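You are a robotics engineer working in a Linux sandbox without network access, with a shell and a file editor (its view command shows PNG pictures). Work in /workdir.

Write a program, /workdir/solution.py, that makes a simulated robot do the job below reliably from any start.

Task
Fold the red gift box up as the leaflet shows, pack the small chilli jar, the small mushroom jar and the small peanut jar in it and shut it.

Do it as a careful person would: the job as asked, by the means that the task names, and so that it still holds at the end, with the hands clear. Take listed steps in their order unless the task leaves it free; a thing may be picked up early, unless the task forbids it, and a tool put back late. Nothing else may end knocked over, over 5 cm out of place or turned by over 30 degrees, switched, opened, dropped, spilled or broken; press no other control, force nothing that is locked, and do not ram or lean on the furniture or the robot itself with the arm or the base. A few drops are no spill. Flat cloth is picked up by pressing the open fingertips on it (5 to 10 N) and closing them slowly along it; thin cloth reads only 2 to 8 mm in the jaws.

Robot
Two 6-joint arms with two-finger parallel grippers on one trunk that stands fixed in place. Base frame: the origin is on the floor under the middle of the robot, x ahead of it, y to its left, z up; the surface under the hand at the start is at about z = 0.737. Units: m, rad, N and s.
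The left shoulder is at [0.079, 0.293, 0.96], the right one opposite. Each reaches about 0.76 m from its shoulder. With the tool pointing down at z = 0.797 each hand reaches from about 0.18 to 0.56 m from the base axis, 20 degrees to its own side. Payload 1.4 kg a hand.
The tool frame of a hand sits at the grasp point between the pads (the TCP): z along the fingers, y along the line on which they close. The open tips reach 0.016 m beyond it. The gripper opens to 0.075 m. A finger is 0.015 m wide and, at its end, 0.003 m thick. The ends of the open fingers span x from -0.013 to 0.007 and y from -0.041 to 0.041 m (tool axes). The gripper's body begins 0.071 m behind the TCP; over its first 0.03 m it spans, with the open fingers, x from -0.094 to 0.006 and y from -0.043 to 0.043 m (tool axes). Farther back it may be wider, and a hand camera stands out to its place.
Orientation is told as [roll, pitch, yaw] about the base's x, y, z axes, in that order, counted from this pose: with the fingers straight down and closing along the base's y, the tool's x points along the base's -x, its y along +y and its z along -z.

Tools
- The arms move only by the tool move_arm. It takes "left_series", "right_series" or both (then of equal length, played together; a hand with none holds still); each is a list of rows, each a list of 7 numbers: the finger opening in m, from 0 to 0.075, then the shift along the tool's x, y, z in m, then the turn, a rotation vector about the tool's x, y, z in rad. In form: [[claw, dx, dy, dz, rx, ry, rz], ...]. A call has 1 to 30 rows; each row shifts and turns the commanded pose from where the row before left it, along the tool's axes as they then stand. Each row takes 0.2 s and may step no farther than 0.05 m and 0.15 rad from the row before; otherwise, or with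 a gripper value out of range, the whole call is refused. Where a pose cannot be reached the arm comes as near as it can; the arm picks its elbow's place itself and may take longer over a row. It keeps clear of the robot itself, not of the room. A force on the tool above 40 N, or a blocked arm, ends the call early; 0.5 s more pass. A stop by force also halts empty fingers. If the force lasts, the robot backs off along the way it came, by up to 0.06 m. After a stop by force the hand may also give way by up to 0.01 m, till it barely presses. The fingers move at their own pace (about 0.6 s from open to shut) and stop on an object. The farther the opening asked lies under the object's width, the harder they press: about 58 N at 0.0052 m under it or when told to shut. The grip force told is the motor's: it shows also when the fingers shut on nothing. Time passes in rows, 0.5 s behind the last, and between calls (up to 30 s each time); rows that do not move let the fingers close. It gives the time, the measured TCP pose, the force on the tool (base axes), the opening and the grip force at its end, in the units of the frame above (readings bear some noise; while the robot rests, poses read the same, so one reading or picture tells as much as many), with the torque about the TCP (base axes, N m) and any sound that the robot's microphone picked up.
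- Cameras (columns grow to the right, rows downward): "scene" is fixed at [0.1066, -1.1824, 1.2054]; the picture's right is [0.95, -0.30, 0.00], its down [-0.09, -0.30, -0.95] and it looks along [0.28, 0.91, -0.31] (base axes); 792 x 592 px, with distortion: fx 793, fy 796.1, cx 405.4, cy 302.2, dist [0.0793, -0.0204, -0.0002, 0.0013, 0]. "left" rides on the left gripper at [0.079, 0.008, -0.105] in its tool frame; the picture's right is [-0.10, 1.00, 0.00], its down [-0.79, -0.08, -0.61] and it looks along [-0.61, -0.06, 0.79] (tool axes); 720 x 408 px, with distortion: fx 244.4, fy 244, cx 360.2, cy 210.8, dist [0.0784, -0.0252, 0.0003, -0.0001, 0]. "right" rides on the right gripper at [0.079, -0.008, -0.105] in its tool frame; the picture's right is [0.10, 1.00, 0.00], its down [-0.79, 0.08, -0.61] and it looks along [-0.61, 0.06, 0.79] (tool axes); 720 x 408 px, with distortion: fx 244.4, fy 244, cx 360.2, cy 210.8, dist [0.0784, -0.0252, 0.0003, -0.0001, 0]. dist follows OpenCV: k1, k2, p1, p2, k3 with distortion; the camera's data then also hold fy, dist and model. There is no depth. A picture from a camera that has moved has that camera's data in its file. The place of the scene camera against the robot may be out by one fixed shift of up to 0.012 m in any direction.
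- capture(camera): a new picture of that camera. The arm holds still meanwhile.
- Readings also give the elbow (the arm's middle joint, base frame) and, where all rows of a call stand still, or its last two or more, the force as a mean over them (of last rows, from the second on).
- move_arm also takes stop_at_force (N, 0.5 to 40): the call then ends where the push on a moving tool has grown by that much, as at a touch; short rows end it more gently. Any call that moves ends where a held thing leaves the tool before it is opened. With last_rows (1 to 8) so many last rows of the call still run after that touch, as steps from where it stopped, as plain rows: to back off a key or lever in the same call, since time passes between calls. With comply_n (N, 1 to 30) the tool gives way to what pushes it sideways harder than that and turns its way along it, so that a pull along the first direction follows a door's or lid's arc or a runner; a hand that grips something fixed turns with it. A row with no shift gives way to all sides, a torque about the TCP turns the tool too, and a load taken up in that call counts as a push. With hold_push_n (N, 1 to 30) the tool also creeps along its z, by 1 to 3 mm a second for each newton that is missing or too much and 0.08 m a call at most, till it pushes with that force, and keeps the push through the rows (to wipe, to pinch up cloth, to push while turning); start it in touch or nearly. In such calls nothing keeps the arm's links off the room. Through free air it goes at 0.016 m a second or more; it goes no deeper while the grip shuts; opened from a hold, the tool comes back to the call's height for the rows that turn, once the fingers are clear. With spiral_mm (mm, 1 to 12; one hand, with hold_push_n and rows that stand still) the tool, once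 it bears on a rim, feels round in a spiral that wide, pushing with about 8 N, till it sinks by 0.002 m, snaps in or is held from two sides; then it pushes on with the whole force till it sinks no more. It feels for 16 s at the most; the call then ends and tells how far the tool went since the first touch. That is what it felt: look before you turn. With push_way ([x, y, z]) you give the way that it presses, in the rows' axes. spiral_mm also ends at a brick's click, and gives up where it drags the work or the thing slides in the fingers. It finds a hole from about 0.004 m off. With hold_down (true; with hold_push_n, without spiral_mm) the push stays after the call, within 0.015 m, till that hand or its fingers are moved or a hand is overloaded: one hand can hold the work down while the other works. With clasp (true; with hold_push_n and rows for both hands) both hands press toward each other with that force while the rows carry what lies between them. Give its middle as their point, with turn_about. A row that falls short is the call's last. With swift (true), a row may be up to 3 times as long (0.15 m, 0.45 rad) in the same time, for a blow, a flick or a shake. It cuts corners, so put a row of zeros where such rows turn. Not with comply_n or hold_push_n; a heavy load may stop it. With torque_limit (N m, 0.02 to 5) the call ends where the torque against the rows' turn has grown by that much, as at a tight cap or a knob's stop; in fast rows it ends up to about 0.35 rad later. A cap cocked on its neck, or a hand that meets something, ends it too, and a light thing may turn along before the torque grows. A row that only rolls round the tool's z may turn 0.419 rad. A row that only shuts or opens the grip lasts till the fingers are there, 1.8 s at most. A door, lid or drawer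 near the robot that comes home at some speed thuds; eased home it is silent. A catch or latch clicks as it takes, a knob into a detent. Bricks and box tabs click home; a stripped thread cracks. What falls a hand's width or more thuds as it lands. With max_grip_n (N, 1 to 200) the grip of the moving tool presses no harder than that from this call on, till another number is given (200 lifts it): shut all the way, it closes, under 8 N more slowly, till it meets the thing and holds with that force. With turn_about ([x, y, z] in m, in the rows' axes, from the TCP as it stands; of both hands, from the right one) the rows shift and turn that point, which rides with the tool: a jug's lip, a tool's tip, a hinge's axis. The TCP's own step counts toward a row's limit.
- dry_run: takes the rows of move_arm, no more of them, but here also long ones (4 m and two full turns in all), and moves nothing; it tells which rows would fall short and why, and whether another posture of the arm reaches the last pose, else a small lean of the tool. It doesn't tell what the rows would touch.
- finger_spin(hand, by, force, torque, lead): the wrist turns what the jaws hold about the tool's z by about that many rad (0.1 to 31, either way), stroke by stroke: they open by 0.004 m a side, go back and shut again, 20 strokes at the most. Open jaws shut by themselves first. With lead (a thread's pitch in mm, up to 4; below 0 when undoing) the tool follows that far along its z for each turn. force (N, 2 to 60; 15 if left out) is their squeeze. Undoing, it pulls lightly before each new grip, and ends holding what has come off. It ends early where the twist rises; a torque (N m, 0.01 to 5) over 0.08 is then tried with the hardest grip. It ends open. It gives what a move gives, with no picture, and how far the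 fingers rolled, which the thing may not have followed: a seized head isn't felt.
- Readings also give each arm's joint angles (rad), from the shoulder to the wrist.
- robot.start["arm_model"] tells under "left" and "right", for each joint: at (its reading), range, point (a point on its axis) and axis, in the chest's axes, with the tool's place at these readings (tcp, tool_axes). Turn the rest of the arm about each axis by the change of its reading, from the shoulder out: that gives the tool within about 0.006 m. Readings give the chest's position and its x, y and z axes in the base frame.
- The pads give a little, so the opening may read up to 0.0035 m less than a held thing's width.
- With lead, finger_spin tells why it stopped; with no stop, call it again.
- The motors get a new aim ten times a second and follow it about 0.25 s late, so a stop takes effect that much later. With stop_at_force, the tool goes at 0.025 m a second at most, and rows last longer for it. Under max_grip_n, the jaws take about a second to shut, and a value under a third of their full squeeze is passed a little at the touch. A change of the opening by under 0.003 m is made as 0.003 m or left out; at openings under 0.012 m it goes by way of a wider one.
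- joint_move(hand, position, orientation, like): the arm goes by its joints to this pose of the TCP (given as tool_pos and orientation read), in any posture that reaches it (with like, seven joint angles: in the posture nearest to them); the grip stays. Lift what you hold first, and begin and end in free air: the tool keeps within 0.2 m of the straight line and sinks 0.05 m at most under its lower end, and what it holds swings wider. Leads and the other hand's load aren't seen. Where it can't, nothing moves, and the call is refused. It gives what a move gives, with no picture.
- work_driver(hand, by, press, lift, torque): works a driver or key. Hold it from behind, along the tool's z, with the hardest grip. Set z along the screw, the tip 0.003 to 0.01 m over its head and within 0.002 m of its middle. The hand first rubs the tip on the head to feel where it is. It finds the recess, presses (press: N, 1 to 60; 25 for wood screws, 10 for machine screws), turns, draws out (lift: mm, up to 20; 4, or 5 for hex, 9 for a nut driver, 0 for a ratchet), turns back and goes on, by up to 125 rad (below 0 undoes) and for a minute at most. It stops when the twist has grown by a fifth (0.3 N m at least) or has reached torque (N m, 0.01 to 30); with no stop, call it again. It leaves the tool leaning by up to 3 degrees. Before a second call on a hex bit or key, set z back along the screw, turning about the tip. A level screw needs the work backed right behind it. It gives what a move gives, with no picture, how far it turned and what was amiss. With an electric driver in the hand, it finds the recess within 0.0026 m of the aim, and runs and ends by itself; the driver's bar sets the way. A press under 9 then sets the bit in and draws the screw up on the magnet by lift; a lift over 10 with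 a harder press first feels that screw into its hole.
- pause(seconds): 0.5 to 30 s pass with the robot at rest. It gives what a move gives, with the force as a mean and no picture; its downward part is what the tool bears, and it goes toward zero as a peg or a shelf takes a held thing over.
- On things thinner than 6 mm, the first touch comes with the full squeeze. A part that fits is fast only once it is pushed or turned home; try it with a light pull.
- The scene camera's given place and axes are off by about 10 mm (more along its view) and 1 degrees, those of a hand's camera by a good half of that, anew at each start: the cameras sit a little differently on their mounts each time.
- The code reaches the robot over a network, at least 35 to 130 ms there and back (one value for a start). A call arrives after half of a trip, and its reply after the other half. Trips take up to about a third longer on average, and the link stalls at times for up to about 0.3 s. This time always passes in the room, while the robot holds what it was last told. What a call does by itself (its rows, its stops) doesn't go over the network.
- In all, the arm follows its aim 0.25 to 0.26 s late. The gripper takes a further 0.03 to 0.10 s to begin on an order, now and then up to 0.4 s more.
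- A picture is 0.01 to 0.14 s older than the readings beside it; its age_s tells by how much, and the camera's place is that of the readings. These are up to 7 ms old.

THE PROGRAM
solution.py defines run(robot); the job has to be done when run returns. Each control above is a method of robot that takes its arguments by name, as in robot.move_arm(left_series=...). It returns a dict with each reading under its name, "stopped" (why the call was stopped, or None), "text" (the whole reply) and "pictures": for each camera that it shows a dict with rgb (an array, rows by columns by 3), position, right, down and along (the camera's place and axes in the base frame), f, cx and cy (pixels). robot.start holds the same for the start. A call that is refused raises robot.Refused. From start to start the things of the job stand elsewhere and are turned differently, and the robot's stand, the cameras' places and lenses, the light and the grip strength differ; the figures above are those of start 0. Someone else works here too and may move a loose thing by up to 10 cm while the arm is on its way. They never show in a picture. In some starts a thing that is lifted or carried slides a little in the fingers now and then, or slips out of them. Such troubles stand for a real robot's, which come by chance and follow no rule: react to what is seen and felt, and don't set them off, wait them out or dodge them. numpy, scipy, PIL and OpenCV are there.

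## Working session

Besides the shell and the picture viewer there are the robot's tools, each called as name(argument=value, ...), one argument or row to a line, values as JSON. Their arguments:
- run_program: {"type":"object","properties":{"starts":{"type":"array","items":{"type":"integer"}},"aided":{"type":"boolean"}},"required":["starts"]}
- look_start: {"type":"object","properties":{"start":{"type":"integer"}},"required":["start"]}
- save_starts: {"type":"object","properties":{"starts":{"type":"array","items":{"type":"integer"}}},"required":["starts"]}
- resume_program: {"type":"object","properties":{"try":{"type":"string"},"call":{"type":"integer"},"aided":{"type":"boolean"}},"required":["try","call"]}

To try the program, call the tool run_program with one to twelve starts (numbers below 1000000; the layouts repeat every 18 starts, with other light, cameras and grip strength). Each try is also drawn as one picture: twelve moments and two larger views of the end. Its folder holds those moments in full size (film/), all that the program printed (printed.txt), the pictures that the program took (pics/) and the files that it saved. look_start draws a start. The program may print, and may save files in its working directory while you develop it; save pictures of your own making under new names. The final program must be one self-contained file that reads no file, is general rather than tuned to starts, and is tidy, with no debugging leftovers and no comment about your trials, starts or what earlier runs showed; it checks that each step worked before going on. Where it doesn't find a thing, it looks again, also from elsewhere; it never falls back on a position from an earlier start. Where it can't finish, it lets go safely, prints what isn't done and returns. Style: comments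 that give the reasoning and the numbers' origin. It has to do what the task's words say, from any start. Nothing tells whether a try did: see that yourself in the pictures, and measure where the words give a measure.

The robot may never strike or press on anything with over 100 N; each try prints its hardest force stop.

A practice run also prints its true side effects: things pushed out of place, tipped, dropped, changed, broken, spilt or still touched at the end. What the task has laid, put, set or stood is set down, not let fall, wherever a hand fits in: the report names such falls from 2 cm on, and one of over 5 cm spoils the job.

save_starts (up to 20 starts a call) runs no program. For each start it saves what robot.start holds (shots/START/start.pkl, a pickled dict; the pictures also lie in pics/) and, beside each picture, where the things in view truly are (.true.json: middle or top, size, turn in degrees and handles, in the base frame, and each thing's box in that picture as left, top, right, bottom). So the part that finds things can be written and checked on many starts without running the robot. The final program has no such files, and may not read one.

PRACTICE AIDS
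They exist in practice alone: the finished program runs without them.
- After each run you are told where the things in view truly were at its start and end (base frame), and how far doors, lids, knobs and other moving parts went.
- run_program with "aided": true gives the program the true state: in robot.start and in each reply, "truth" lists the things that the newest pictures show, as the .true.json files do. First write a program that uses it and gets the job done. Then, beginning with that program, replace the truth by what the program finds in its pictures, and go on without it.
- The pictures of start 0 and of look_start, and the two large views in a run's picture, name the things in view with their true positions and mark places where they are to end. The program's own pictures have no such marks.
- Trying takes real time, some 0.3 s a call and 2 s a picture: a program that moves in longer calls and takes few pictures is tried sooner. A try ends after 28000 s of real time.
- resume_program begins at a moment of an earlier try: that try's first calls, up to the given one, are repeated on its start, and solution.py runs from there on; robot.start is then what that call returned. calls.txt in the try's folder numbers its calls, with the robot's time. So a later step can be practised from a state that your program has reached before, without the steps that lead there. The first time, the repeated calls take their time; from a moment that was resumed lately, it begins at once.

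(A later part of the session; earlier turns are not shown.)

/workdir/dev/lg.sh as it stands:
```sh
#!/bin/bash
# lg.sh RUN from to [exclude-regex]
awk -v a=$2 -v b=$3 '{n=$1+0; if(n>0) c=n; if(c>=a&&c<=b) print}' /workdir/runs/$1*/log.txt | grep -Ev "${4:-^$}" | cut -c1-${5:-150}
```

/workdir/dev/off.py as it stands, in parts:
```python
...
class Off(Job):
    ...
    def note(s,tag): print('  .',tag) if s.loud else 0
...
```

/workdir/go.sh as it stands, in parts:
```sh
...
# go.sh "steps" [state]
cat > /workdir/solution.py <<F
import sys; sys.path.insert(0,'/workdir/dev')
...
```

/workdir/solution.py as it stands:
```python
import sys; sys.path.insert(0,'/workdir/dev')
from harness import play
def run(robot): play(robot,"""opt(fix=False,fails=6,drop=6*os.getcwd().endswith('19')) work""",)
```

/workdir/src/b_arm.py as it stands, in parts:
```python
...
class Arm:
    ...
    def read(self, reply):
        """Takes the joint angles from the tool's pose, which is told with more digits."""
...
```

```bash
cd /workdir && cat src/e_steps.py src/e_bench.py
```

```text
from g_tray import *
# ------------------------------------------------------------------------------------------
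# The lid, and the order of it all
# ------------------------------------------------------------------------------------------


class Job(Folder):
    def crease_wings(self):
        """Both hands pinch a wing each and bend it in, so that their pulls on the box cancel."""
        box = self.box

        def at(wing, back=0, grip=0):
            folds = {'right lid wing': wing}
            own, shift = box.folded('right lid wing', folds)
            axes = own @ hand(0, 90, 0, np.interp(wing, (0, 70), (26, 12)))
            return {arm: [box.aim(own @ vec(180, -120, 1.5) + shift, axes, grip, TIP + back * Z,
                                  mirror=arm.side > 0, folds=folds)] for arm in self.arms}
        self.fly(at(12, 55, 50))
        self.follow(at(8, 0, 50))
        self.pinch(*self.arms)
        for wing in (50, 98):
            self.follow(at(wing))
        self.note('wing')
        self.check_pinch(*self.arms)
        self.move(at(48))
        self.move(at(48, 0, 20), wait=2)
        self.move(at(48, 45, 20))
        self.rest()
        self.track({'left lid wing': 48, 'right lid wing': 48, 'lid': 1})

    def clamp_front(self, arm):
        """Holds the box down by its front wall, from the side."""
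        def at(back):
            return self.box.aim((-63, -40, 44), hand(0, 56, 90), 25, TIP + back * Z, mirror=arm.side > 0)
        self.fly({arm: at(130)})
        self.follow({arm: [at(50), at(0)]}, step=25)
        self.pinch(arm)
        arm.trim = np.zeros(6)
        self.move({arm: replace(arm.aim, press=-15 * Z)})
        self.track({}, self.other(arm))
        return at

    def release(self, arm):
        self.open_up(arm, 25)
        self.move({arm: arm.aim.backed(130)})
        self.rest()

    def centre(self):
        """Draws the box back to its place by the front wall."""
        box = self.box
        arm = self.left if box.origin[1] > 0 else self.right
        at = self.clamp_front(arm)
        self.move({arm: self.slack(arm)})
        box.origin[:2], box.yaw = (TRAY_X, 0), 0.0
        self.move({arm: replace(at(0), grip=0)}, 10)
        self.settle(arm, within=2)
        self.release(arm)
        self.track()

    def squeeze_wing(self, arm):
        """Squeezes a wing flat against the lid: only then does it stay square enough to go in."""
        box = self.box
        self.clamp_front(self.other(arm))

        def at(wing, gap=0, out=36):
            axes = hand(0, np.interp(wing - gap, (30, 75), (66, 72)), 90 + box.angles['lid'])
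            return against(box, 'right lid wing', (194, -92.3 - out), {'right lid wing': wing}, axes,
                           out * sin(wing) + 20, 1, gap, 0 if gap else 2.8, arm.side > 0)
        self.fly({arm: at(48, 18, 68)}, True)
        self.follow({arm: [at(48, 10)]})
        for wing in (75, 105, 135):
            self.follow({arm: [at(wing)]}, 3)
            self.note('wing %d' % wing)
        self.move({arm: replace(at(175, 0.1, 30), grip=0, point=finger(-arm.side, 6))}, 8, wait=3)
        self.note('wing %.1f' % arm.width)
        flat = 3.5 < arm.width < 8  # two layers of card
        arm.trim = np.zeros(6)
        self.move({arm: at(135, 1)}, wait=1)
        self.move({arm: [at(110, 1), at(90, 5), at(85, 50)]}, 20)
        self.release(self.other(arm))
        if flat:
            box.lock({arm.name + ' lid wing': 91.0})
        self.track({arm.name + ' lid wing': 91, 'lid': 1})

    def crease_flap(self):
        box, arm = self.box, self.right
        self.clamp_front(self.left)

        def at(flap, lid, back=0, grip=0, load=0):
            folds = {'flap': flap, 'lid': lid}
            own, shift = box.folded('flap', folds)
            return box.aim(own @ vec(282, -72, 1.5) + shift, own @ hand(0, 90, 0, 22), grip,
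                           TIP + back * Z, -load * box.folded('lid', folds)[0][:, 2], folds=folds)
        now = box.angles['flap'], box.angles['lid']
        self.fly({arm: at(*now, 70, 50)})
        self.follow({arm: [at(*now, 30, 50), at(*now, 0, 50)]})
        self.pinch(arm)
        # The lid is leaned back meanwhile, to where the wrist can follow.
        for flap, lid in ((35, -8), (70, -18), (101, -24)):
            self.follow({arm: [at(flap, lid, load=3)]})
        self.settle(arm, within=3)
        self.note('flap')
        self.check_pinch(arm)
        arm.trim = np.zeros(6)
        self.move({arm: [at(80, -16, load=1.5), at(48, -4)]})
        self.move({arm: at(48, -4, 0, 25)}, wait=2)
        self.move({arm: at(48, -4, 100, 25)})
        self.release(self.left)
        # The cameras see the flap edge on now; the crease's law tells its angle better.
        box.lock({'flap': sprung_back(101)})
        box.angles['lid'] = -5
        self.track()

    def tuck(self):
        """The flap clears the front wall only if it is bent beyond 104 degrees. One finger keeps it
        so, the other brings the lid down, and the left hand stands behind the box as a stop."""
        box, arm = self.box, self.right
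        lid_now, flap_now = box.angles['lid'], sprung_back(self.bent['flap'])

        def push(lid, flap, gap=0):
            folds = {'back wall': 91, 'lid': lid, 'flap': flap}
            own, shift = box.folded('flap', folds)
            share = np.clip((flap - flap_now) / (14 + 0.75 * flap_now), 0, 1)
            # From 51 degrees on the rear finger bears on the lid, and takes part of the push.
            load = vec(np.interp(lid, (51, 61), (-4.2, -3)), 0, np.interp(lid, (51, 61), (0.6, 3.8)))
            return box.aim(own @ vec(284, 12, -gap) + shift,
                           hand(np.interp(lid, (0, 45, 70), (15, 0, 12)) + gap / 4, 25, 90), 60,
                           vec(7, 30, 16), box.folded('lid', folds)[0] @ load * share, folds=folds)
        self.fly({arm: push(lid_now, flap_now, 30).moved(-150 * Y)})
        self.follow({arm: [push(lid_now, flap_now, gap) for gap in (30, 4)]}, step=30)
        self.move({arm: [push(lid_now + (42 - lid_now) * share, max(80, flap_now + 15))
                         for share in (0.25, 0.6, 1)]}, 10)
        self.note('tuck')
        box.locked.discard('flap')
        self.track({'lid': 41, 'flap': 86}, self.left)
        self.bear_on({self.left: box.aim((75, 17, 3), hand(0, -52))}, 14, 120)
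        box.origin += box.axes[:, 0] * (box.own(self.left.where())[0] - 70)
        for lid, flap in ((47, 97), (51, 112), (56, 115), (61, 115), (66, 114), (70, 112)):
            self.move({arm: push(lid, flap)}, 12)
            miss = self.settle(arm, within=4, most=10)
            self.note('tuck')
        if miss > 15:
            raise Failed('the flap did not go in')
        # The front finger rises over the wall and goes well clear, or it would wedge the lid.
        rear = box.own(arm.where(vec(7, -33, 16)))
        arm.trim = np.zeros(6)
        self.move({arm: self.on_lid(*rear)}, 8, wait=1)
        self.note('tuck')
        self.follow({arm: [self.on_lid(x, 10, max(rear[2], 80)) for x in (-5, -28)]}, 4, 8)
        self.note('tuck')
        self.press_lid()

    def on_lid(self, *spot, press=None):
        return self.box.aim(spot, hand(-4, 25, 90), OPEN, vec(7, -40, 16), press=press)

    def press_lid(self):
        arm = self.right
        if self.left.aim.press is None:
            self.hop({arm: self.on_lid(-28, 10, 125)}, 150)
            self.move({arm: self.on_lid(-28, 10, 80)}, 8)
        self.move({arm: [self.on_lid(-28, 10, 67, press=-force * Z) for force in (2, 12)]}, 5, wait=1)
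        self.note('tuck')
        self.let_up(*[arm for arm in self.arms if arm.aim.press is not None], height=110)
        self.rest()
        self.track({'lid': 90, 'flap': 90})

    def begin(self):
        self.seek_jars(self.survey(OVERVIEWS + HIGH_VIEWS))
        # The lid must be in reach, and should lie no farther out than the blank did, since the
        # leaflet stands there; nearer than 270 the cameras meet the robot's stand.
        self.flat_x = np.clip(self.box.world(OUTLINE)[:, 0].max() - 328, 272, 300)

    def square_up(self):
        self.rest()
        self.slide(self.flat_x, (20, -135))
        self.survey(LOW_VIEWS)

    def next_step(self):
        """The first of the leaflet's steps that is not done, going by what was last seen."""
        if not self.box or any(place is None for place in self.jars.values()):
            return 'find the box and the jars', self.begin
        angles, locked = self.box.angles, self.box.locked
        folding = 'front wall' not in locked
        astray = np.linalg.norm(self.box.origin[:2] - (TRAY_X + 10, 0)) > 35 or abs(self.box.yaw) > 8
        steps = [
            (folding and any(map(in_the_way, self.jars.values())), 'move the jars aside', self.clear_table),
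            (len(self.rounds) < 2, 'lay the blank straight', self.square_up),
            (angles['back wall'] < 20, 'raise the back wall', self.raise_back),
            (angles['back wall'] < 41 and angles['front wall'] < 45, 'crease the back wall', self.flip_back),
            (angles['front wall'] < 45, 'fold the front wall', self.raise_front),
            ('right back ear' not in locked, 'fold the right ears in', partial(self.fold_ears, self.right)),
            ('left back ear' not in locked, 'fold the left ears in', partial(self.fold_ears, self.left)),
            ('right outer wall' not in locked, 'fold the right wall', self.right_side),
            (folding, 'fold the left wall', self.left_side),
            (astray and angles['lid'] < 45, 'put the box straight', self.centre),
            (self.jars, 'pack the jars', self.pack),
            (self.bent['left lid wing'] < 90, 'bend the wings', self.crease_wings),
            *[(f'{arm.name} lid wing' not in locked, f'fold the {arm.name} wing in',
               partial(self.squeeze_wing, arm)) for arm in self.arms],
            ('flap' not in locked and self.bent['lid'] < 40, 'fold the flap', self.crease_flap),
            (angles['lid'] < 62, 'tuck the flap in', self.tuck),
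            (angles['lid'] < 86, 'press the lid shut', self.press_lid),
        ]
        return next(((words, step) for due, words, step in steps if due), None)

    def recover(self, attempt):
        self.back_off(attempt)
        if self.box:
            self.track(self.sprung())
            if self.carried in self.jars and self.retake():
                return
            if self.jars and (len(self.rounds) < 2 or 'front wall' in self.box.locked):
                self.seek_jars()
                self.rest()

    def work(self):
        tries = Counter()
        while due := self.next_step():
            words, step = due
            tries[words] += 1
            if tries[words] > (8 if 'jars' in words else 4):
                raise Failed('it failed again and again')
            try:
                step()
            except (Failed, self.robot.Refused) as trouble:
                print(f'Could not {words}: {trouble}. Trying again.')
                for attempt in range(3):
                    try:
                        self.recover(attempt)
                        break
                    except (Failed, self.robot.Refused):
                        if attempt == 2:
                            raise


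def run(robot):
    job = Job(robot)
    try:
        job.work()
        print('The box is folded, packed and shut.')
    except (Failed, robot.Refused) as trouble:
        print(f'Gave up ({trouble}). Not done: {job.next_step()[0]}, and all that follows it.')
from d_track import *
# ------------------------------------------------------------------------------------------
# Moves and looks that all steps share. Poses are written for the right hand; the left one
# takes their mirror image.
# ------------------------------------------------------------------------------------------

ROOM = Box(0, 0, TABLE_GUESS, 0)
REST = (330, -230, 195), hand(0, 35, 5)  # clear of the upright lid, with all of the box in view
OVERVIEWS = [((330, -270, 190), hand(3)), ((400, -290, 190), hand(30))]
# The arms' errors show only in unlike postures: first high ones, then ones as low as the work.
HIGH_VIEWS = [((340, -130, 170), hand(5)), ((340, -150, 130), hand(0, 45)),
              ((330, -165, 130), hand(15, 0, 80))]
LOW_VIEWS = [((290, -170, 60), hand(0, 20, 85)), ((340, -110, 60), hand(25)),
             ((470, -150, 50), hand(0, 5)), ((420, -130, 70), hand(0, 60)), REST]


class Bench(Rig):
    def __init__(self, robot):
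        super().__init__(robot)
        self.box = None
        self.rounds = []

    def note(self, *a, **k):
        pass

    def other(self, arm):
        return self.left if arm is self.right else self.right

    def look(self, *arms):
        return [View(self.robot.capture(camera=arm.name)['pictures'][arm.name], arm)
                for arm in arms or self.arms]

    def take_pose(self, pose, *arms):
        self.fly({arm: ROOM.aim(*pose, OPEN, mirror=arm.side > 0) for arm in arms or self.arms})

    def rest(self, *arms):
        self.take_pose(REST, *arms)
        if any(np.abs(arm.told - arm.motors).max() > 0.05 for arm in arms or self.arms):
            self.note('resync')
            self.aim_anew()  # in free air, friction leaves a joint no more than 0.03 rad off

    def survey(self, poses):
        """Finds the flat blank, the table's height and the arms' errors; returns the pictures."""
        for _ in range(3):
            views = []
            for pose in poses:
                self.take_pose(pose)
                views += self.look()
            sights = [(view, sight_blank(view, self.box or search_blank(view, TABLE_GUESS)))
                      for view in views]
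            sights = [(view, sight) for view, sight in sights if sight]
            if all(sum(view.arm is arm for view, _ in sights) > 1 for arm in self.arms):
                self.box, misfit = calibrate(self.arms, self.rounds + [sights])
                self.note('survey %d %.1f' % (len(sights), misfit), True)
                if misfit < 12:  # else the blank was moved between two pictures
                    self.rounds.append(sights)
                    for view in views:
                        view.camera = view.camera_with(view.arm.errors)
                    return views
            self.box = None
        raise Failed('the flat box was not found')

    def track(self, expected=(), *arms):
        """Looks where the box is now. `expected` names the creases that were just worked, and the
        angles that they should have."""
        box = self.box
        views = self.look(*arms)
        for wide in (False, True):
            fitted = deepcopy(box)
            if Fit(views, fitted, dict(expected)).run(wide) < (0.12 if wide else 0.06):
                vars(box).update(vars(fitted))
                return
        raise Failed('the box does not look as it should')

    def hop(self, aims, height=110):
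        """Takes the hands up, over the box's walls and down to their aims."""
        def raised(aim):
            return aim.moved(max(self.box.origin[2] + height - aim.at[2], 0) * Z)
        low = {arm: raised(arm.aim) for arm in aims if raised(arm.aim).at[2] > arm.aim.at[2]}
        if low:
            self.fly(low, True)
        self.fly({arm: raised(aim) for arm, aim in aims.items()})
        self.fly(aims, True)

    def bear_on(self, aims, force, height=50):
        """Presses fingertips down. They touch first: a press in the air would throw them aside."""
        self.fly({arm: aim.backed(height) for arm, aim in aims.items()})
        self.move({arm: aim.moved(3 * Z) for arm, aim in aims.items()}, 14)
        self.move({arm: [replace(aim, press=-3 * Z), replace(aim, press=-force * Z)]
                   for arm, aim in aims.items()})

    def slack(self, arm):
        """The aim at which the hand stays where it is and no longer presses."""
        arm.trim = np.zeros(6)
        return replace(arm.aim, at=arm.where(), press=None, load=np.zeros(3))

    def open_up(self, arm, grip):
        """Opens the fingers once the joints are slack, so that the hand does not spring away."""
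        self.move({arm: self.slack(arm)})
        self.move({arm: replace(arm.aim, grip=grip)}, wait=2)

    def let_up(self, *arms, height=50):
        here = {arm: self.slack(arm) for arm in arms}
        self.move({arm: [aim, aim.moved(8 * Z), aim.moved(8 * Z).backed(height)]
                   for arm, aim in here.items()})

    def pinch(self, *arms):
        """Shuts the fingers on card, which then reads 2 mm."""
        self.move({arm: replace(arm.aim, grip=0) for arm in arms}, wait=3)
        self.note('pinch ' + ' '.join('%.1f' % arm.width for arm in arms))
        self.check_pinch(*arms)

    def check_pinch(self, *arms):
        if not all(1.0 < arm.width < 5.0 for arm in arms):
            raise Failed('the fingers have no card')

    def slide(self, x, spot=(-20, -195), within=10):
        """Drags the blank under the fingertips of both hands till it lies square before the
        robot, its middle at `x`."""
        box = self.box
        goal = Box(x, 0, box.origin[2], 0)
        for _ in range(5):
            way = goal.origin - box.origin
            if np.abs(way).max() < within and abs(box.yaw) < within / 3:
                return
            count = int(max(np.linalg.norm(way) / 25, abs(box.yaw) / 8)) + 2
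            places = [Box(*(box.origin + share * way), box.yaw * (1 - share))
                      for share in np.linspace(0, 1.08, count)]  # it lags behind the fingers
            paths = {arm: self.drag_path(arm, places, spot) for arm in self.arms}
            self.fly({arm: path[0].backed(70, grip=OPEN) for arm, path in paths.items()})
            if not box.angles['back wall'] and not any(map(self.shows_in_place, self.look())):
                self.rest()
                self.track()
                continue
            # The fingers hold on the card with a friction of 0.7, the card on the table with 0.4.
            self.bear_on({arm: path[0] for arm, path in paths.items()}, 8, 55)
            self.follow({arm: [replace(aim, press=-8 * Z) for aim in path[1:]]
                         for arm, path in paths.items()}, step=15)
            self.settle(*self.arms, within=3)
            box.origin, box.yaw = goal.origin.copy(), 0.0
            self.note('slid')
            self.let_up(*self.arms)
            self.rest()
            self.track()
        raise Failed('the blank does not slide')

    def shows_in_place(self, view):
        seen = deepcopy(self.box)
        return Fit([view], seen, {}).run() < 0.1 and np.linalg.norm(seen.origin - self.box.origin) < 20

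    def drag_path(self, arm, places, spot):
        """Aims for pressing on the blank in all these places, as upright as the arm can."""
        for pitch, yaw in product((0, 10, 20, 30, 40), (0, 30, 60, 90)):
            path = [place.aim((*spot, CARD), hand(pitch, yaw=yaw), mirror=arm.side > 0)
                    for place in places]
            if arm.reaches(path[0].backed(70), path[0], path[-1], path[-1].backed(60)):
                return path
        raise Failed('the blank is out of reach')

    def let_go(self, arm):
        self.move({arm: replace(arm.aim, grip=min(arm.width + 25, OPEN))}, wait=3, max_grip_n=200)

    def sprung(self, wanted=bool):
        """The angles to which creases spring back once nothing holds them."""
        return {name: max(sprung_back(most), 0) for name, most in self.bent.items()
                if name not in self.box.locked and wanted(name)}

    def back_off(self, attempt, *arms):
        """Lets go of whatever the hands hold and takes them clear, the one that holds the box last:
        back along the fingers, or at a later attempt straight up and in the other order."""
        arms = sorted(arms or self.arms, key=lambda arm: arm.aim.press is not None)[::(-1) ** attempt]
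        for arm in arms:
            arm.forget_aim()
        self.aim_anew()
        for arm in arms:
            self.let_go(arm)
            if arm.aim.at[2] < TABLE_GUESS + 170 or abs(arm.aim.at[1]) < 180:
                ways = [arm.aim.backed(distance) for distance in (90, 60, 30) if not attempt]
                away = next((aim for aim in ways if arm.solve(aim, arm.goal)[1] < 1), arm.aim.moved(30 * Z))
                above = away.moved(max(TABLE_GUESS + 120 - away.at[2], 0) * Z)
                self.move({arm: [away, above] if arm.solve(above, arm.goal)[1] < 1 else away})
        self.rest(*arms)
```

```bash
cd /workdir && grep -n "note\|score\b\|EDGE\|FIRM\|FLAT\b\|THIN" src/c_box.py src/d_see.py src/d_track.py src/f_jars.py; cat dev/harness.py
```

```text
src/d_see.py:74:        _, score, _, (i, j) = cv2.minMaxLoc(cv2.matchTemplate(votes, shape, cv2.TM_CCORR))
src/d_see.py:75:        best = max(best, (score, xs[i + reach], ys[j + reach], yaw))
src/d_track.py:9:EDGE, FIRM, FLAT, THIN = 4, 3, 0.2, 0.03
src/d_track.py:48:        sharp = slopes * size / (cv2.dilate(size, np.ones((5, 5))) ** 2 + THIN ** 2)
src/d_track.py:49:        self.edges = (sharp - FLAT) * cv2.dilate(np.maximum(self.card, 0), np.ones((5, 5)))
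src/d_track.py:80:        return total(card, image > 0) + EDGE * lines
src/d_track.py:103:        self.firmness = np.r_[0, 0, 0, [15 if name in loose else 50 * FIRM for name in self.names]]
src/d_track.py:196:        score, seen = 0, 1
src/d_track.py:205:            score, seen = score + means[..., :2] @ worths, seen * (means[..., 2] if height > 5 else 1)
src/d_track.py:207:        total, weights = total + weight * score, weights + weight
src/d_track.py:208:    score, points = (total / (weights + 0.1))[12:-12, 12:-12], points[12:-12, 12:-12]
src/d_track.py:209:    find_jar.score = score
src/d_track.py:210:    if score.max() < least:
src/d_track.py:212:    top = points[np.unravel_index(score.argmax(), score.shape)]
src/d_track.py:213:    share = np.maximum(score - score.max() + 0.1, 0) * (np.linalg.norm(points - top, axis=-1) < 20)
src/f_jars.py:70:        self.note('jar seen %s' % (seen if seen is None else seen - place))
src/f_jars.py:77:        self.note('jar %.1f' % arm.width)
src/f_jars.py:107:        self.note('jar down')
src/f_jars.py:167:        # In the shade of the walls the label is dark, which halves a jar's score.
SNAP={}; LOUD=['$^']; OPT=dict(fix=True,stop=None,fails=2)
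import re,sys,pickle,time,traceback,os; sys.path[:0]=['/workdir/src','/workdir/dev']
from e_steps import *
import common,x
np.set_printoptions(suppress=True,precision=1,linewidth=200)
def ab(n): return ''.join(w[0] for w in n.split())
def log(*o,loud=False):
    print(*o,file=open('log.txt','a'))
    if loud: print(*o)
fm=lambda v,d=0:','.join(f'{x:.{d}f}' for x in v)
class Stop(Exception): pass
class Spy:
    """wraps the robot: counts calls, keeps truth, saves pictures"""
    def __init__(s,r): s.r=r; s.start=r.start; s.n=0; s.T={}; s.new={}; s.upd(r.start); s.job=None; s.tag=''; s.t=0
    def upd(s,r):
        s.new={t['name'].replace('tuck ',''):dict(t,n=s.n) for t in r.get('truth',[])} or s.new; s.T.update(s.new)
    def __getattr__(s,k):
        f=getattr(s.r,k)
        if k=='Refused': return f
        def g(**kw):
            try: r=f(**kw)
            except s.r.Refused as e: log('    ## refused',k,e); raise
            s.n+=1; s.upd(r)
            if 'time_s' in r: s.t=r['time_s']
            if 'left_grip_force' in r: s.last=r
            for l in r['text'].split('\n'):
                if re.search('sound|heard|click|thud',l): log('    ##',l[:100])
            if r.get('stopped'): log('    ##',s.n,k,r.get('time_s'),r.get('stopped')[:110])
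            if k=='capture':
                c=kw['camera']; j=s.job; a=getattr(j,c,None)
                pickle.dump(dict(pic=r['pictures'][c],T=s.T,cam=c,arm=a,box=j.box),open(f'c{s.n:03d}_{c}_{s.tag}.pkl','wb'))
            return r
        return g
class Dev(Job):
    def snap(s,*cs):
        for c in cs: s.robot.capture(camera=c)
    def stow(s,arm,goal):
        if OPT.get('drop'):
            OPT['drop']-=1
            if OPT['drop']%2: s.move({arm:arm.aim.moved(vec(-8,arm.side*10,0))}); s.move({arm:replace(arm.aim,grip=60)},wait=2); s.move({arm:replace(arm.aim,grip=0)},wait=2)
        super().stow(arm,goal)
    def lockears(s): s.box.lock({n:89. for n in PANELS if 'ear' in n}); s.track({'lid':5})
    def loud(s,r): LOUD[0]=r
    def opt(s,**k): OPT.update(k)
    def snapat(s,**k): SNAP.update(k)
    def rawbox(s,since=None):
        T={k:v for k,v in s.robot.T.items() if v.get('n',0)>=(s.robot.n if since is None else since) and (k=='red gift box' or k[13:] in('back wall','front wall','left outer wall','right outer wall'))}
        if 'red gift box' not in T: return None
        x,y,th,z=common.boxpose(T)
        if len(T)<3: th=np.radians(T['red gift box']['yaw']+90)
        return Box(x*1e3,y*1e3,z*1e3,np.degrees(th))
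    def mine(s,p): return s.gauge[1].world(s.gauge[0].own(p))
    def truebox(s,since=None):
        t=s.rawbox(since)
        return t and hasattr(s,'gauge') and Box(*s.mine(t.origin),t.yaw+s.gauge[1].yaw-s.gauge[0].yaw)
    def survey(s,p):
        v=super().survey(p); t=s.rawbox(s.robot.n-1)
        if t: s.gauge=(t,deepcopy(s.box)); log('gauge',s.box.origin-t.origin,round(s.box.yaw-t.yaw,1))
        return v
    def seek_jars(s,*a):
        super().seek_jars(*a); s.jarerr()
    def jarerr(s):
        if hasattr(s,'gauge'): log('jars',*[f"{n[0]}({fm(p[:2])})e({fm((p-s.mine(np.array(s.robot.T[f'small {n} jar']['centre'])*1e3))[:2])})" for n,p in s.jars.items()])
    def track(s,expected=(),*arms):
        n0=s.robot.n; b0=deepcopy(s.box); t0=time.process_time(); bad=''
        if len(arms)==1 and s.robot.T: s.look(s.other(arms[0]))
        try: super().track(expected,*arms)
        except Failed:
            bad='LOST'
            if not (s.robot.T and OPT['fix']): raise
        finally:
            t=s.truebox(n0+1)
            if t:
                for n in PANELS:
                    v=s.robot.T.get('red gift box '+n,{}); t.angles[n]=v['now'] if v.get('n',0)>n0 else None
            pickle.dump(dict(n=range(n0+1,s.robot.n+1),box=b0,loose=dict(expected),arms=[a.name for a in arms or s.arms],true=t,got=s.box,tag=s.robot.tag),open(f't{s.robot.n:03d}.pkl','wb'))
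        b=s.box; o=[f'{s.robot.n} track{bad} ({fm([*b.origin[:2],b.yaw])})']
        if t:
            e=np.r_[(b.origin-t.origin)[:2],b.yaw-t.yaw]; o.append(f'e({fm(e,1)})')
            if OPT['fix'] and (bad or np.abs(e*(1,1,2)).max()>3.5): b.origin[:2]=t.origin[:2]; b.yaw=t.yaw; o.append('FIX')
        for n in PANELS:
            tr=t.angles[n] if t else None
            if n not in b.locked and (b.angles[n] or tr and abs(tr)>5):
                o.append(f'{ab(n)}={b.angles[n]:.0f}'+('' if tr is None else f'/{tr:.0f}'))
                if tr is not None and OPT['fix'] and abs(b.angles[n]-tr)>4: b.angles[n]=tr; o[-1]+='!'
        log(*o,'%.1fs'%(time.process_time()-t0))

    def note(s,tag,full=False):
        if not s.box: return
        o=[f'{s.robot.n} {tag}']; last=s.__dict__.setdefault('_l',{})
        for a in s.arms:
            if last.get(a.name) is not a.aim and not tag.startswith('==') or tag.startswith('fail'): o.append(f'{a.name[0].upper()}e({fm((a.where()-a.aim.at)@s.box.axes)})F({fm(a.force()@s.box.axes)})')
            last[a.name]=a.aim
        for n in PANELS:
            v=s.robot.T.get('red gift box '+n,{}).get('now',0)
            if abs(v-last.get(n,0))>1.5 or (full and abs(v-last.get(n+'!',0))>1.5):
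                o.append(f'{ab(n)}={v:.0f}'); last[n]=v
                if full: last[n+'!']=v
        t=s.truebox()
        if t:
            d=np.r_[s.box.own(t.origin),t.yaw-s.box.yaw,s.robot.T['red gift box']['tilt']]
            if np.abs(d-last.get('box',0)).max()>1.5: o.append(f'box({fm(d)})'); last['box']=d
        log(*o,loud=re.match(LOUD[0],tag) or tag.startswith('fail'))
        for k,cs in SNAP.items():
            if re.match(k,tag): s.snap(*cs.split())
    def save(s,tag):
        s.saved=s.robot.n,s.robot.T
        for v in [v for r in s.rounds for v,_ in r]+s.overview: v.__dict__.pop('colours',0)
        pickle.dump({k:v for k,v in s.__dict__.items() if k!='robot'},open(f's{s.robot.n}.pkl','wb')); s.note(f'== {tag} t={time.time()-T0[0]:.0f}/{s.robot.t:.0f}',True)
    def next_step(s):
        d=super().next_step(); s.save(d and d[0])
        if not d: log('DONE',s.robot.n,round(time.time()-T0[0]),loud=True); return d
        s.robot.tag=d[0].replace(' the ',' ').replace(' ','-')
        if OPT['stop'] and re.search(OPT['stop'],d[0]): raise Stop(d[0])
        return d
    def recover(s,attempt=0):
        e=sys.exc_info(); s.note('fail '+str(e[1])[:150]+' '+' '.join(f'{f.name}:{f.lineno}' for f in traceback.extract_tb(e[2])[1:5]),True); s.snap('scene'); OPT['fails']-=1
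        if OPT['fails']<0: raise Stop('fails')
        super().recover(attempt)
T0=[0]
def play(robot,steps,state=None):
    spy=Spy(robot); T0[0]=time.time()
    if state: j=Dev.__new__(Dev); j.__dict__=pickle.load(open('/workdir/runs/'+state,'rb')); spy.n,T=j.saved; spy.T={**T,**spy.T}; j.robot=spy
    else: j=Dev(spy)
    spy.job=j
    if not hasattr(j,'carried'): j.carried=None
    if not hasattr(j,'bent'): j.bent=Counter({'front wall':137,'back wall':110,'lid':8})
    try:
        for st in steps.split():
            spy.tag=st.split('(')[0]; eval(('x.'+st+'(j)' if st[0]=='x' else 'j.'+st+('' if '(' in st else '()')),{'j':j,'L':j.left,'R':j.right,**globals()})
            if not st.startswith(('snap','loud','opt','work')): j.save('after '+st)
    except Stop as e: log('stopped before',e,spy.n,round(time.time()-T0[0]),loud=True)
    except Exception: log(repr(sys.exc_info()[1])[:400],[(f.name,f.lineno) for f in traceback.extract_tb(sys.exc_info()[2])][2:],loud=True); j.note('fail',True); j.snap('scene')
```

```bash
cd /workdir && cat src/f_jars.py
```

```text
from e_bench import *
# ------------------------------------------------------------------------------------------
# The jars
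# ------------------------------------------------------------------------------------------

JAR_GRASP = vec(-3, 0, 0)  # the point of the tool that goes to the jar's axis, 27 mm up
# Places clear of the blank and of the hands that fold it, on the left or mirrored on the right.
PARKING = [(612, 275), (612, 188), (540, 335), (470, 405), (385, 405), (540, 420), (430, 480)]
# The jars' places in the box, last first, 15 mm or more from one another, the walls, the wings and
# the flap; how far the hand leans to pass between front wall and lid; the side to take the jar from.
BERTHS = [((-16, 0), 33, 1), ((22, 48), 45, 1), ((22, -48), 45, -1)]
MORE_VIEWS = [((280, -300, 150), hand(-30)), ((270, -470, 190), hand(yaw=-80)), REST,
              ((330, -420, 190), hand(10, yaw=-30)), ((420, -260, 190), hand(35, 25))]
LOW_PARTS = [(0, 42, 10), (0, -42, 10), (-20, 45, -5), (-20, -45, -5), CAMERA]  # of the open hand


def in_the_way(jar):
    """Whether the blank or a hand comes by there at less than a jar's height."""
    return any(jar[0] < x and abs(jar[1]) < y for x, y in ((500, 385), (600, 315), (900, 175)))


class Packer(Bench):
    def __init__(self, robot):
        super().__init__(robot)
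        self.jars = dict.fromkeys(LID_COLOURS)  # the places of those that are not yet packed
        self.overview = []
        self.doubted = np.zeros(3)
        self.carried = None  # the jar that was last on its way to the box
        self.way = []  # of the jar in the hand, from where it stood

    def seek_jars(self, views=()):
        """Finds the jars, if need be from more and more places."""
        poses, missing = OVERVIEWS + MORE_VIEWS, set(self.jars)
        self.overview = list(views)
        while True:
            for name in sorted(missing) * (len(self.overview) > 3):
                place = find_jar(self.overview, name, self.box.origin[2], 0.58 if poses else 0.46)
                if place is not None:
                    self.jars[name] = place
                    missing.remove(name)
            if not missing:
                return
            if not poses:
                raise Failed(f'the {missing.pop()} jar was not found')
            self.take_pose(poses.pop(0))
            self.overview += self.look()

    def jar_aim(self, arm, name, place, pitch):
        """How the hand can hold a jar that stands at `place`, or None."""
        way = place - arm.points[0]
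        others = [jar for other, jar in self.jars.items() if other != name]
        for swing in (0, 20, -20, 40, -40, 60, -60, 80, -80):
            yaw = np.degrees(np.arctan2(way[1], way[0])) + swing
            aim = Aim(place + 27 * Z, hand(pitch, yaw=yaw), OPEN, JAR_GRASP)
            parts = np.vstack([aim.backed(distance).world(LOW_PARTS) for distance in (0, 25)])
            on_box = self.box.locked and inside(FLOOR, self.box.own(parts)[:, :2], 50).any()
            room = min([np.linalg.norm(parts - jar - 25 * Z, axis=1).min() for jar in others] + [99])
            if room > 42 and not on_box and arm.reaches(aim, aim.backed(60)):
                return aim
        return None

    def pick(self, arm, name, pitch):
        """Takes a jar; returns how far above its foot the hand holds it."""
        place = self.jars[name]
        aim = self.jar_aim(arm, name, place, pitch)
        self.hop({arm: aim.backed(60)}, 90)
        # Someone may have moved it while the hand was on its way. If a new search finds it at the
        # same place, it was only hard to see from here.
        seen = find_jar(self.look(arm), name, place[2], 0.35, place - 24, place + 25)
        self.note('jar seen %s' % (seen if seen is None else seen - place))
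        if (seen is None or np.linalg.norm(seen - place) > 12) and np.linalg.norm(place - self.doubted) > 5:
            self.doubted = place
            raise Failed(f'the {name} jar is no longer where it was')
        self.follow({arm: [aim.backed(35), aim]})
        self.settle(arm, within=2.5, tries=2)
        self.move({arm: replace(aim, grip=0)}, wait=3)
        self.note('jar %.1f' % arm.width)
        self.check_hold(arm)
        return arm.where()[2] - place[2]

    def check_hold(self, arm):
        if not 35 < arm.width < 52:
            raise Failed('the hand has no jar')

    def lifted(self, arm, aim, height):
        """Raised, and drawn in a little, since the arm reaches less far higher up."""
        return aim.moved(height * Z - 0.4 * height * unit((aim.at - arm.points[0]) * (1, 1, 0))
                         * (np.linalg.norm((aim.at - arm.points[0])[:2]) > 420))

    def carry(self, arm, *aims):
        self.way = [arm.aim, self.lifted(arm, arm.aim, 62), *aims]
        self.move({arm: self.way[1]})
        self.fly({arm: self.way[2:]}, True)

    def let_go(self, arm):
        """A jar that is still in the hand is first taken back to where it stood."""
        if self.way and arm.grip == 0 and arm.width > 35:
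            last = np.argmin([np.linalg.norm(aim.at - arm.where(JAR_GRASP)) for aim in self.way])
            self.fly({arm: self.way[max(last, 1):0:-1]}, True)
            self.set_down(arm, self.way[0])
        super().let_go(arm)

    def set_down(self, arm, goal):
        self.check_hold(arm)
        self.follow({arm: [goal.moved(35 * Z), goal.moved(8 * Z)]})
        self.move({arm: [goal, replace(goal, press=-3 * Z)]}, 4)
        self.note('jar down')
        self.check_hold(arm)
        self.open_up(arm, arm.width + 10)
        self.way = []

    def park(self, name):
        """Moves a jar to the nearest free place that is out of the way."""
        jar = self.jars[name]
        arm = self.left if jar[1] > -60 else self.right
        places = [vec(x, arm.side * y, jar[2]) for x, y in PARKING]
        places = [place for place in sorted(places, key=lambda place: np.linalg.norm(place - jar))
                  if all(np.linalg.norm(place - self.jars[other]) > 78 for other in self.jars if other != name)
                  and (np.linalg.norm(place - jar) < 80 or is_bare(self.overview, place))]
        for place, pitch in product(places, (30, 40, 50, 15, 54)):
            goal = self.jar_aim(arm, name, place, pitch)
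            if goal and self.jar_aim(arm, name, jar, pitch):
                goal = goal.moved((self.pick(arm, name, pitch) - 27) * Z, grip=0)
                self.carry(arm, self.lifted(arm, goal, 62))
                self.set_down(arm, goal)
                self.move({arm: arm.aim.backed(70, grip=OPEN)})
                self.jars[name] = place
                return
        raise Failed(f'the {name} jar cannot be moved out of the way')

    def clear_table(self):
        self.park(min((name for name in self.jars if in_the_way(self.jars[name])),
                      key=lambda name: self.jars[name][0]))

    def gate(self, arm, axes, grip=0):
        """Beside the box, on the way in and out that leads round the lid's wing."""
        return Aim(self.box.world((-15, arm.side * 225, 112)), axes, grip, JAR_GRASP)

    def pack(self):
        box = self.box
        spot, pitch, side = BERTHS[len(self.jars) - 1]
        name = max(self.jars, key=lambda name: side * self.jars[name][1])
        arm = self.left if self.jars[name][1] > -60 else self.right
        if not self.jar_aim(arm, name, self.jars[name], pitch):
            self.park(name)
        goal = box.aim((*spot, CARD + self.pick(arm, name, pitch)), hand(pitch), 0, JAR_GRASP)
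        gate, self.carried = self.gate(arm, goal.axes), name
        behind = [gate.moved(box.axes @ (110, arm.side * 25, -20))] * int(box.own(arm.aim.at)[0] > 120)
        self.carry(arm, *behind, gate, goal.moved(80 * Z - 10 * X))
        self.stow(arm, goal)

    def stow(self, arm, goal):
        self.settle(arm, within=3, tries=2)
        self.set_down(arm, goal)
        del self.jars[self.carried]
        self.move({arm: [arm.aim.moved(65 * Z - 10 * X), self.gate(arm, goal.axes, OPEN)]})
        self.rest()
        self.track()

    def retake(self):
        """If the jar that was last carried has slipped into the box, stands it at its place there."""
        box, (spot, pitch, _) = self.box, BERTHS[len(self.jars) - 1]
        arm = self.left if spot[1] > 0 else self.right
        beside, above = (box.aim((-28, y, 110), hand(12, 0, 90), 35, mirror=arm.side > 0) for y in (-230, -40))
        self.fly({arm: beside})
        self.fly({arm: above}, True)
        # In the shade of the walls the label is dark, which halves a jar's score.
        place = find_jar(self.look(arm), self.carried, box.origin[2] + CARD, 0.3,
                         box.origin[:2] - (42, 78), box.origin[:2] + (43, 79))
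        self.fly({arm: beside}, True)
        self.rest()
        if place is None:
            return False
        pitch = min(pitch, np.interp(box.own(place)[0], (0, 22), (33, 40)))
        hold = Aim(place + 27 * Z, box.axes @ hand(pitch), 60, JAR_GRASP)
        self.fly({arm: self.gate(arm, hold.axes, 60)})
        self.follow({arm: [hold.moved(80 * Z - 10 * X), hold.moved(35 * Z), hold]}, step=25)
        self.move({arm: replace(hold, grip=0)}, wait=3)
        self.stow(arm, box.aim((*spot, box.own(arm.where())[2]), hand(pitch), 0, JAR_GRASP))
        return True
```

```bash
cd /workdir && cat > dev/build.py <<'E'
import re,ast
parts=[]
for m in 'a_base b_arm c_box d_see d_track e_bench f_jars g_tray e_steps'.split():
    s=open(f'/workdir/src/{m}.py').read()
    s=re.sub(r'^from [a-g]_\w+ import \*\n','',s,flags=re.M)
    s=s.replace("    def note(self, *a, **k):\n        pass\n\n","")
    s=re.sub(r'^ *self\.note\(.*\)\n','',s,flags=re.M)
    s=re.sub(r'^ *find_jar\.score = score\n','',s,flags=re.M)
    parts.append(s.strip('\n')+'\n')
out='\n\n'.join(parts)
ast.parse(out)
assert 'note(' not in out
open('/workdir/solution.py','w').write(out)
print(len(out.split('\n')),'lines; longest',max(map(len,out.split('\n'))))
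E
python3 dev/build.py && python3 -c "import solution" && (python3 -m pyflakes solution.py || true); sed -n 1,125p src/d_track.py
```

```text
1934 lines; longest 119
from d_see import *
# ------------------------------------------------------------------------------------------
# Seeing the half-folded box: its model is drawn into the pictures and changed till it fits
# ------------------------------------------------------------------------------------------

SHAPES = [FLOOR] + [panel.corners for panel in PANELS.values()]
SHEETS = [np.c_[shape, np.full(len(shape), CARD / 2)] for shape in SHAPES]
STARTS = np.cumsum([0] + [len(shape) for shape in SHAPES])
EDGE, FIRM, FLAT, THIN = 4, 3, 0.2, 0.03


def solid(box):
    """The corners of the floor and of all panels in the room, and each one's normal."""
    frames = box.frames().values()
    corners = np.vstack([sheet @ axes.T + shift for sheet, (axes, shift) in zip(SHEETS, frames)])
    return box.world(corners), np.array([axes[:, 2] for axes, _ in frames]) @ box.axes.T


def in_front(shape, depth=10):
    """The part of a polygon, given in a camera's axes, that lies before that camera."""
    if shape[:, 2].min() > depth:
        return shape
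    kept = []
    for a, b in zip(shape, np.roll(shape, -1, 0)):
        if a[2] > depth:
            kept.append(a)
        if (a[2] > depth) != (b[2] > depth):
            kept.append(a + (b - a) * (depth - a[2]) / (b[2] - a[2]))
    return np.array(kept)


class Evidence:
    """What a picture says about where card and its edges are."""

    def __init__(self, view):
        self.view = view
        lens = np.array([[view.focal[0], 0, view.middle[0]], [0, view.focal[1], view.middle[1]], Z])
        red, green, blue = cv2.split(cv2.undistort(view.colours, lens, np.array(view.distortion)))
        rich = (red - np.minimum(green, blue)) / (red + 0.08)  # also on the lid's yellow print
        # 1 on card, -1 on the table, 0 on the robot, which is dark and may hide either.
        card = np.clip((rich - 0.42) / 0.12, -1, 1)
        self.card = card * np.clip(red / 0.1 - np.where(card > 0, 1, 3.5), 0, 1).astype(np.float32)
        slopes = np.hypot(*[[cv2.filter2D(image, -1, kernel, anchor=(1, 1))
                             for kernel in (np.outer((1, 2, 1), (-1, 1)) / 4, np.outer((-1, 1), (1, 2, 1)) / 4)]
                            for image in (np.log(red + 0.15), rich)])
        size = np.hypot(*slopes)
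        # An edge counts in full from 3 % a pixel on; one that the picture lacks counts against.
        sharp = slopes * size / (cv2.dilate(size, np.ones((5, 5))) ** 2 + THIN ** 2)
        self.edges = (sharp - FLAT) * cv2.dilate(np.maximum(self.card, 0), np.ones((5, 5)))

    def draw(self, corners, normals, labels):
        centre, axes = self.view.camera
        levels = (corners[STARTS[:-1]] * normals).sum(1)
        facing = np.sign(normals @ centre - levels)
        own = (corners + np.repeat(normals * facing[:, None], np.diff(STARTS), 0) * CARD / 2 - centre) @ axes
        # A panel can hide another only if it stands out before that one's plane, and that one
        # reaches behind its own.
        heights = (corners @ normals.T - levels) * facing
        hides = ((np.maximum.reduceat(heights, STARTS[:-1]) > 1)
                 & (np.minimum.reduceat(heights, STARTS[:-1]) < -1).T)
        image, left = np.zeros(self.card.shape, np.uint8), np.ones(len(SHAPES))
        for _ in SHAPES:
            i = np.argmin(hides @ left - 99 * left)
            left[i] = 0
            shape = in_front(own[STARTS[i]:STARTS[i + 1]])
            if len(shape):
                pixels = shape[:, :2] / shape[:, 2:] * self.view.focal + self.view.middle
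                cv2.fillPoly(image, [np.round(pixels * 16).astype(np.int32)], labels[i], shift=4)
        return image

    def support(self, image):
        """In pixels: the drawing is to lie on card, and its lines on edges."""
        x, y, wide, high = cv2.boundingRect(image)
        part = slice(max(y - 1, 0), y + high + 2), slice(max(x - 1, 0), x + wide + 2)
        image, card, across, down = (layer[part] for layer in (image, self.card, *self.edges))

        def total(values, where):
            return cv2.mean(values, where.view(np.uint8))[0] * np.count_nonzero(where)
        lines = total(across[:, 1:], image[:, 1:] != image[:, :-1]) + total(down[1:], image[1:] != image[:-1])
        return total(card, image > 0) + EDGE * lines

    def rim_votes(self, image):
        """For the pixels 3 or 4 inside and outside the drawing's outline: 1 if right, -1 if wrong."""
        core, inner, outer, halo = (change(image, np.ones((size, size))) > 0 for change, size in (
            (cv2.erode, 9), (cv2.erode, 5), (cv2.dilate, 5), (cv2.dilate, 9)))
        return np.r_[self.card[inner & ~core], -self.card[halo & ~outer]]


class Fit:
    """Moves a box and bends its creases till it fits the pictures. The creases in `loose` are
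    tried at all angles, those that are folded near theirs."""

    def __init__(self, views, box, loose):
        self.pictures, self.box = [Evidence(view) for view in views], box
        self.names = [name for name in PANELS if (name in loose or box.angles[name]) and name not in box.locked]
        labels = {None: 1}  # panels that lie in one plane are drawn as one
        for name, panel in PANELS.items():
            labels[name] = len(labels) + 1 if name in self.names or name in box.locked else labels[panel.parent]
        self.labels = list(labels.values())
        self.before, self.expected = (np.r_[box.origin[:2], box.yaw, [angles[name] for name in self.names]]
                                      for angles in (box.angles, {**box.angles, **loose}))
        self.loose = [3 + i for i, name in enumerate(self.names) if name in loose]
        self.firmness = np.r_[0, 0, 0, [15 if name in loose else 50 * FIRM for name in self.names]]

    def shape(self, values):
        self.box.origin[:2], self.box.yaw = values[:2], values[2]
        self.box.angles.update(zip(self.names, values[3:]))
        return solid(self.box)

    def drawings(self, values):
        shape = self.shape(values)
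        return [(picture, picture.draw(*shape, self.labels)) for picture in self.pictures]

    def rated(self, values):
        # What the pictures leave open stays as it was expected.
        support = sum(picture.support(image) for picture, image in self.drawings(values))
        return support - self.firmness @ np.log1p((values - self.expected) ** 2 / 50), list(values)

    def moves(self, values):
        """Changes worth a pixel each: of one value alone, and with the later ones making up for it."""
        def pixels(values):
            corners = self.shape(values)[0]
            return np.ravel([picture.view.project(corners)[0] for picture in self.pictures])
        alone = np.eye(len(values))
        slopes = np.array([pixels(values + change) for change in alone]) - pixels(values)
python3.13: No module named pyflakes
```

```bash
cd /workdir && dev/lg.sh 094_start35 288 400 | head -70; cat chk.sh all.sh
```

```text
290 track (384,0,-0) e(-0.3,0.2,-0.1) fw=61 bw=33 l=8 lfe=86/88 lbe=92/88 1.6s
290 == fold the right wall t=709/442 fw=61 bw=28 lfe=88 lbe=88
299 pinch 2.1 Re(2,0,3)F(-0,-0,-1) bw=34
305 drawn Re(7,2,7)F(1,1,-5) bw=90 box(2,3,0,-0,0)
307 track (386,1,-1) e(-0.4,-1.7,0.1) fw=62/61 bw=87/90 l=9/6 0.6s
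313 drawn Le(-1,-1,-0)F(1,0,-12)
315 drawn Le(-2,-1,3)F(4,-1,-16) box(1,1,0,-0,0)
316 eased Le(-0,0,-0)F(1,-0,-7)
320 backed Le(1,-1,2)F(-3,1,-6) lfe=87
321 pinch 2.1 Le(1,0,2)F(-3,1,-6) lfe=91 lbe=90
327 track (387,4,-1) e(0.6,1.3,-0.6) fw=87/87 bw=90/90 l=6/6 0.6s
331 down Le(1,0,1)F(-1,0,-17) Re(1,0,0)F(0,0,-4) fw=87 box(-0,-1,0,1,0)
332 push Re(1,-5,0)F(-0,6,-3)
333 pry 7 Re(0,0,-1)F(-0,5,1) row=3
334 pry 18 Re(-0,0,2)F(-0,5,0) rwt=8 riw=7
335 pry 68 Re(-2,9,-4)F(-1,1,2) row=9 rwt=51 riw=14
339 track (387,3,-1) e(0.7,0.2,-0.3) fw=88/87 bw=90/90 l=6/6 rwt=23 0.6s
342 raise Re(-1,2,4)F(0,0,0) row=0 rwt=22 riw=3
343 raise Re(1,2,-2)F(-0,0,1) row=12 rwt=32 riw=6
344 raise Re(1,-2,-3)F(-0,0,1) row=32 rwt=37 riw=8
345 raise Re(5,-21,-8)F(1,6,-1) row=41 rwt=45 riw=10 box(2,1,0,2,0)
346 raise Re(15,-54,-16)F(-1,13,-2) row=37 rwt=54 box(6,13,0,4,0)
347 roll 68.0 68.2 Re(-6,7,-0)F(-0,2,-1) row=35 rwt=100
348 roll 68.0 68.2 Re(-4,-5,-5)F(1,3,-2) rfe=90 row=12 rwt=131
349 roll 58.0 58.3 Re(-3,-11,-8)F(1,3,-3) rfe=95 rbe=96 row=14
350 roll 49.7 49.6 Re(-4,-9,-4)F(2,3,-3) rfe=101 rbe=102 row=11 rwt=143
351 roll 41.7 41.6 Re(-1,0,2)F(1,2,-2)
352 roll 39.0 38.8 Re(3,6,3)F(1,0,-2) rfe=99 rbe=100
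353 roll 20.5 Re(3,1,9)F(5,1,-11) rfe=85 rbe=89 row=-2 rwt=149 riw=3
354 seat shut 21.5 Re(-8,4,8)F(10,2,-15) rfe=91 rbe=91 row=-0 rwt=151 riw=6
361 track (397,9,3) e(2.1,-7.1,-0.8) fw=88/87 bw=90/90 l=7/6 row=16 rwt=49 riw=43/3 rlw=3 1.4s
364 raise Re(0,2,4)F(-0,0,0) rfe=88 rbe=89 row=11 rwt=89 riw=3 box(-2,7,0,1,0)
365 raise Re(0,3,2)F(-0,0,-0)
366 raise Re(1,-0,-1)F(-0,0,-0)
367 raise Re(1,0,-1)F(-0,-0,0)
368 raise Re(-3,-1,-3)F(-0,-0,0)
369 roll 68.0 68.2 Re(-4,-8,-7)F(1,1,-2) row=9
370 roll 68.0 68.2 Re(-3,-8,-7)F(0,0,-0) row=4 rwt=83
371 roll 58.0 58.1 Re(1,-1,-2)F(-1,-1,1)
372 roll 49.7 50.2 Re(4,1,4)F(-0,-0,0)
373 roll 41.7 42.2 Re(5,8,6)F(0,0,0)
374 roll 39.0 39.1 Re(1,1,1)F(-0,0,0)
375 roll 19.2 Re(-1,1,-2)F(0,-0,-0) rfe=83 rbe=84
376 seat shut 2.7 Re(-5,4,-2)F(2,-1,-1) rfe=88 rbe=89
383 track (397,9,3) e(2.0,-6.6,-0.0) fw=88/87 bw=90/90 l=7/6 row=12 rwt=52 riw=28/3 rlw=4 1.1s
386 raise Re(-1,1,3)F(0,1,-0)
387 raise Re(1,4,2)F(0,0,-0)
388 raise Re(3,0,-0)F(0,1,-1)
389 raise Re(1,-1,-0)F(1,1,-1)
390 raise Re(-1,-1,-3)F(1,1,-1)
391 roll 68.0 68.0 Re(-7,-5,-7)F(0,0,-0)
392 roll 68.0 68.0 Re(-2,-8,-6)F(-0,-0,-0)
393 roll 58.0 58.0 Re(-1,-2,-2)F(0,0,-0)
394 roll 49.7 50.0 Re(8,5,8)F(0,0,-0)
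395 roll 41.7 42.0 Re(6,7,6)F(-0,0,0)
396 roll 39.0 39.0 Re(2,3,1)F(-1,-0,1)
397 roll 19.0 Re(-1,0,-1)F(0,-0,-1) rfe=82 rbe=83
398 seat shut 2.7 Re(-5,3,-1)F(2,-1,-2) rfe=88 rbe=89
398 fail the right wall is not between the fingers right_side:395 fold_side:365 seat_side:341 Le(3,9,0)F(-6,1,-11) Re(-5,3,-1)F(2,-1,-2) fw=87 bw=90 l
#!/bin/bash
python3 /workdir/dev/off.py "$@" | sed -E 's/ [LR]:[lr](fe|be|ow|wt|iw)\/f[-+0-9]*=-?[0-9]+//g' | grep -E '=|FAIL'
#!/bin/bash
# all steps offline; $1 = grep pattern, $2 = shift of X
D=${2:-0}
(python3 dev/off.py "raise_back" X=$((285+D)) &
python3 dev/off.py "flip_back" X=$((316+D)) bw=33 rbe=26; wait
python3 dev/off.py "raise_front" X=$((${FX:-420}+D)) bw=43 rbe=25 &
python3 dev/off.py "fold_ears(R)" X=$((385+D)) fw=69 bw=43 rbe=25 rfe=9; wait
python3 dev/off.py "fold_ears(L)" X=$((385+D)) fw=62 bw=33 rbe=89 rfe=89 &
python3 dev/off.py "right_side left_side" X=$((385+D)) fw=61 bw=35 be=89 fe=89; wait
python3 dev/off.py "pack pack pack crease_wings squeeze_wing(L) squeeze_wing(R) crease_flap tuck" X=$((390+D)) fw=89 bw=89 be=89 fe=89 ow=90 wt=90 iw=90 ) 2>&1 | grep -oE "^[a-z_]+:[0-9]+|^FAILED.*|^[A-Za-z]*Error.*| [^ ]*($1)[^ ]*" | tr -d '\n' | sed -E 's/([a-z_]+:[0-9]+|FAILED|Error)/\n\1/g' | grep -E "=|FAIL|Error"
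```

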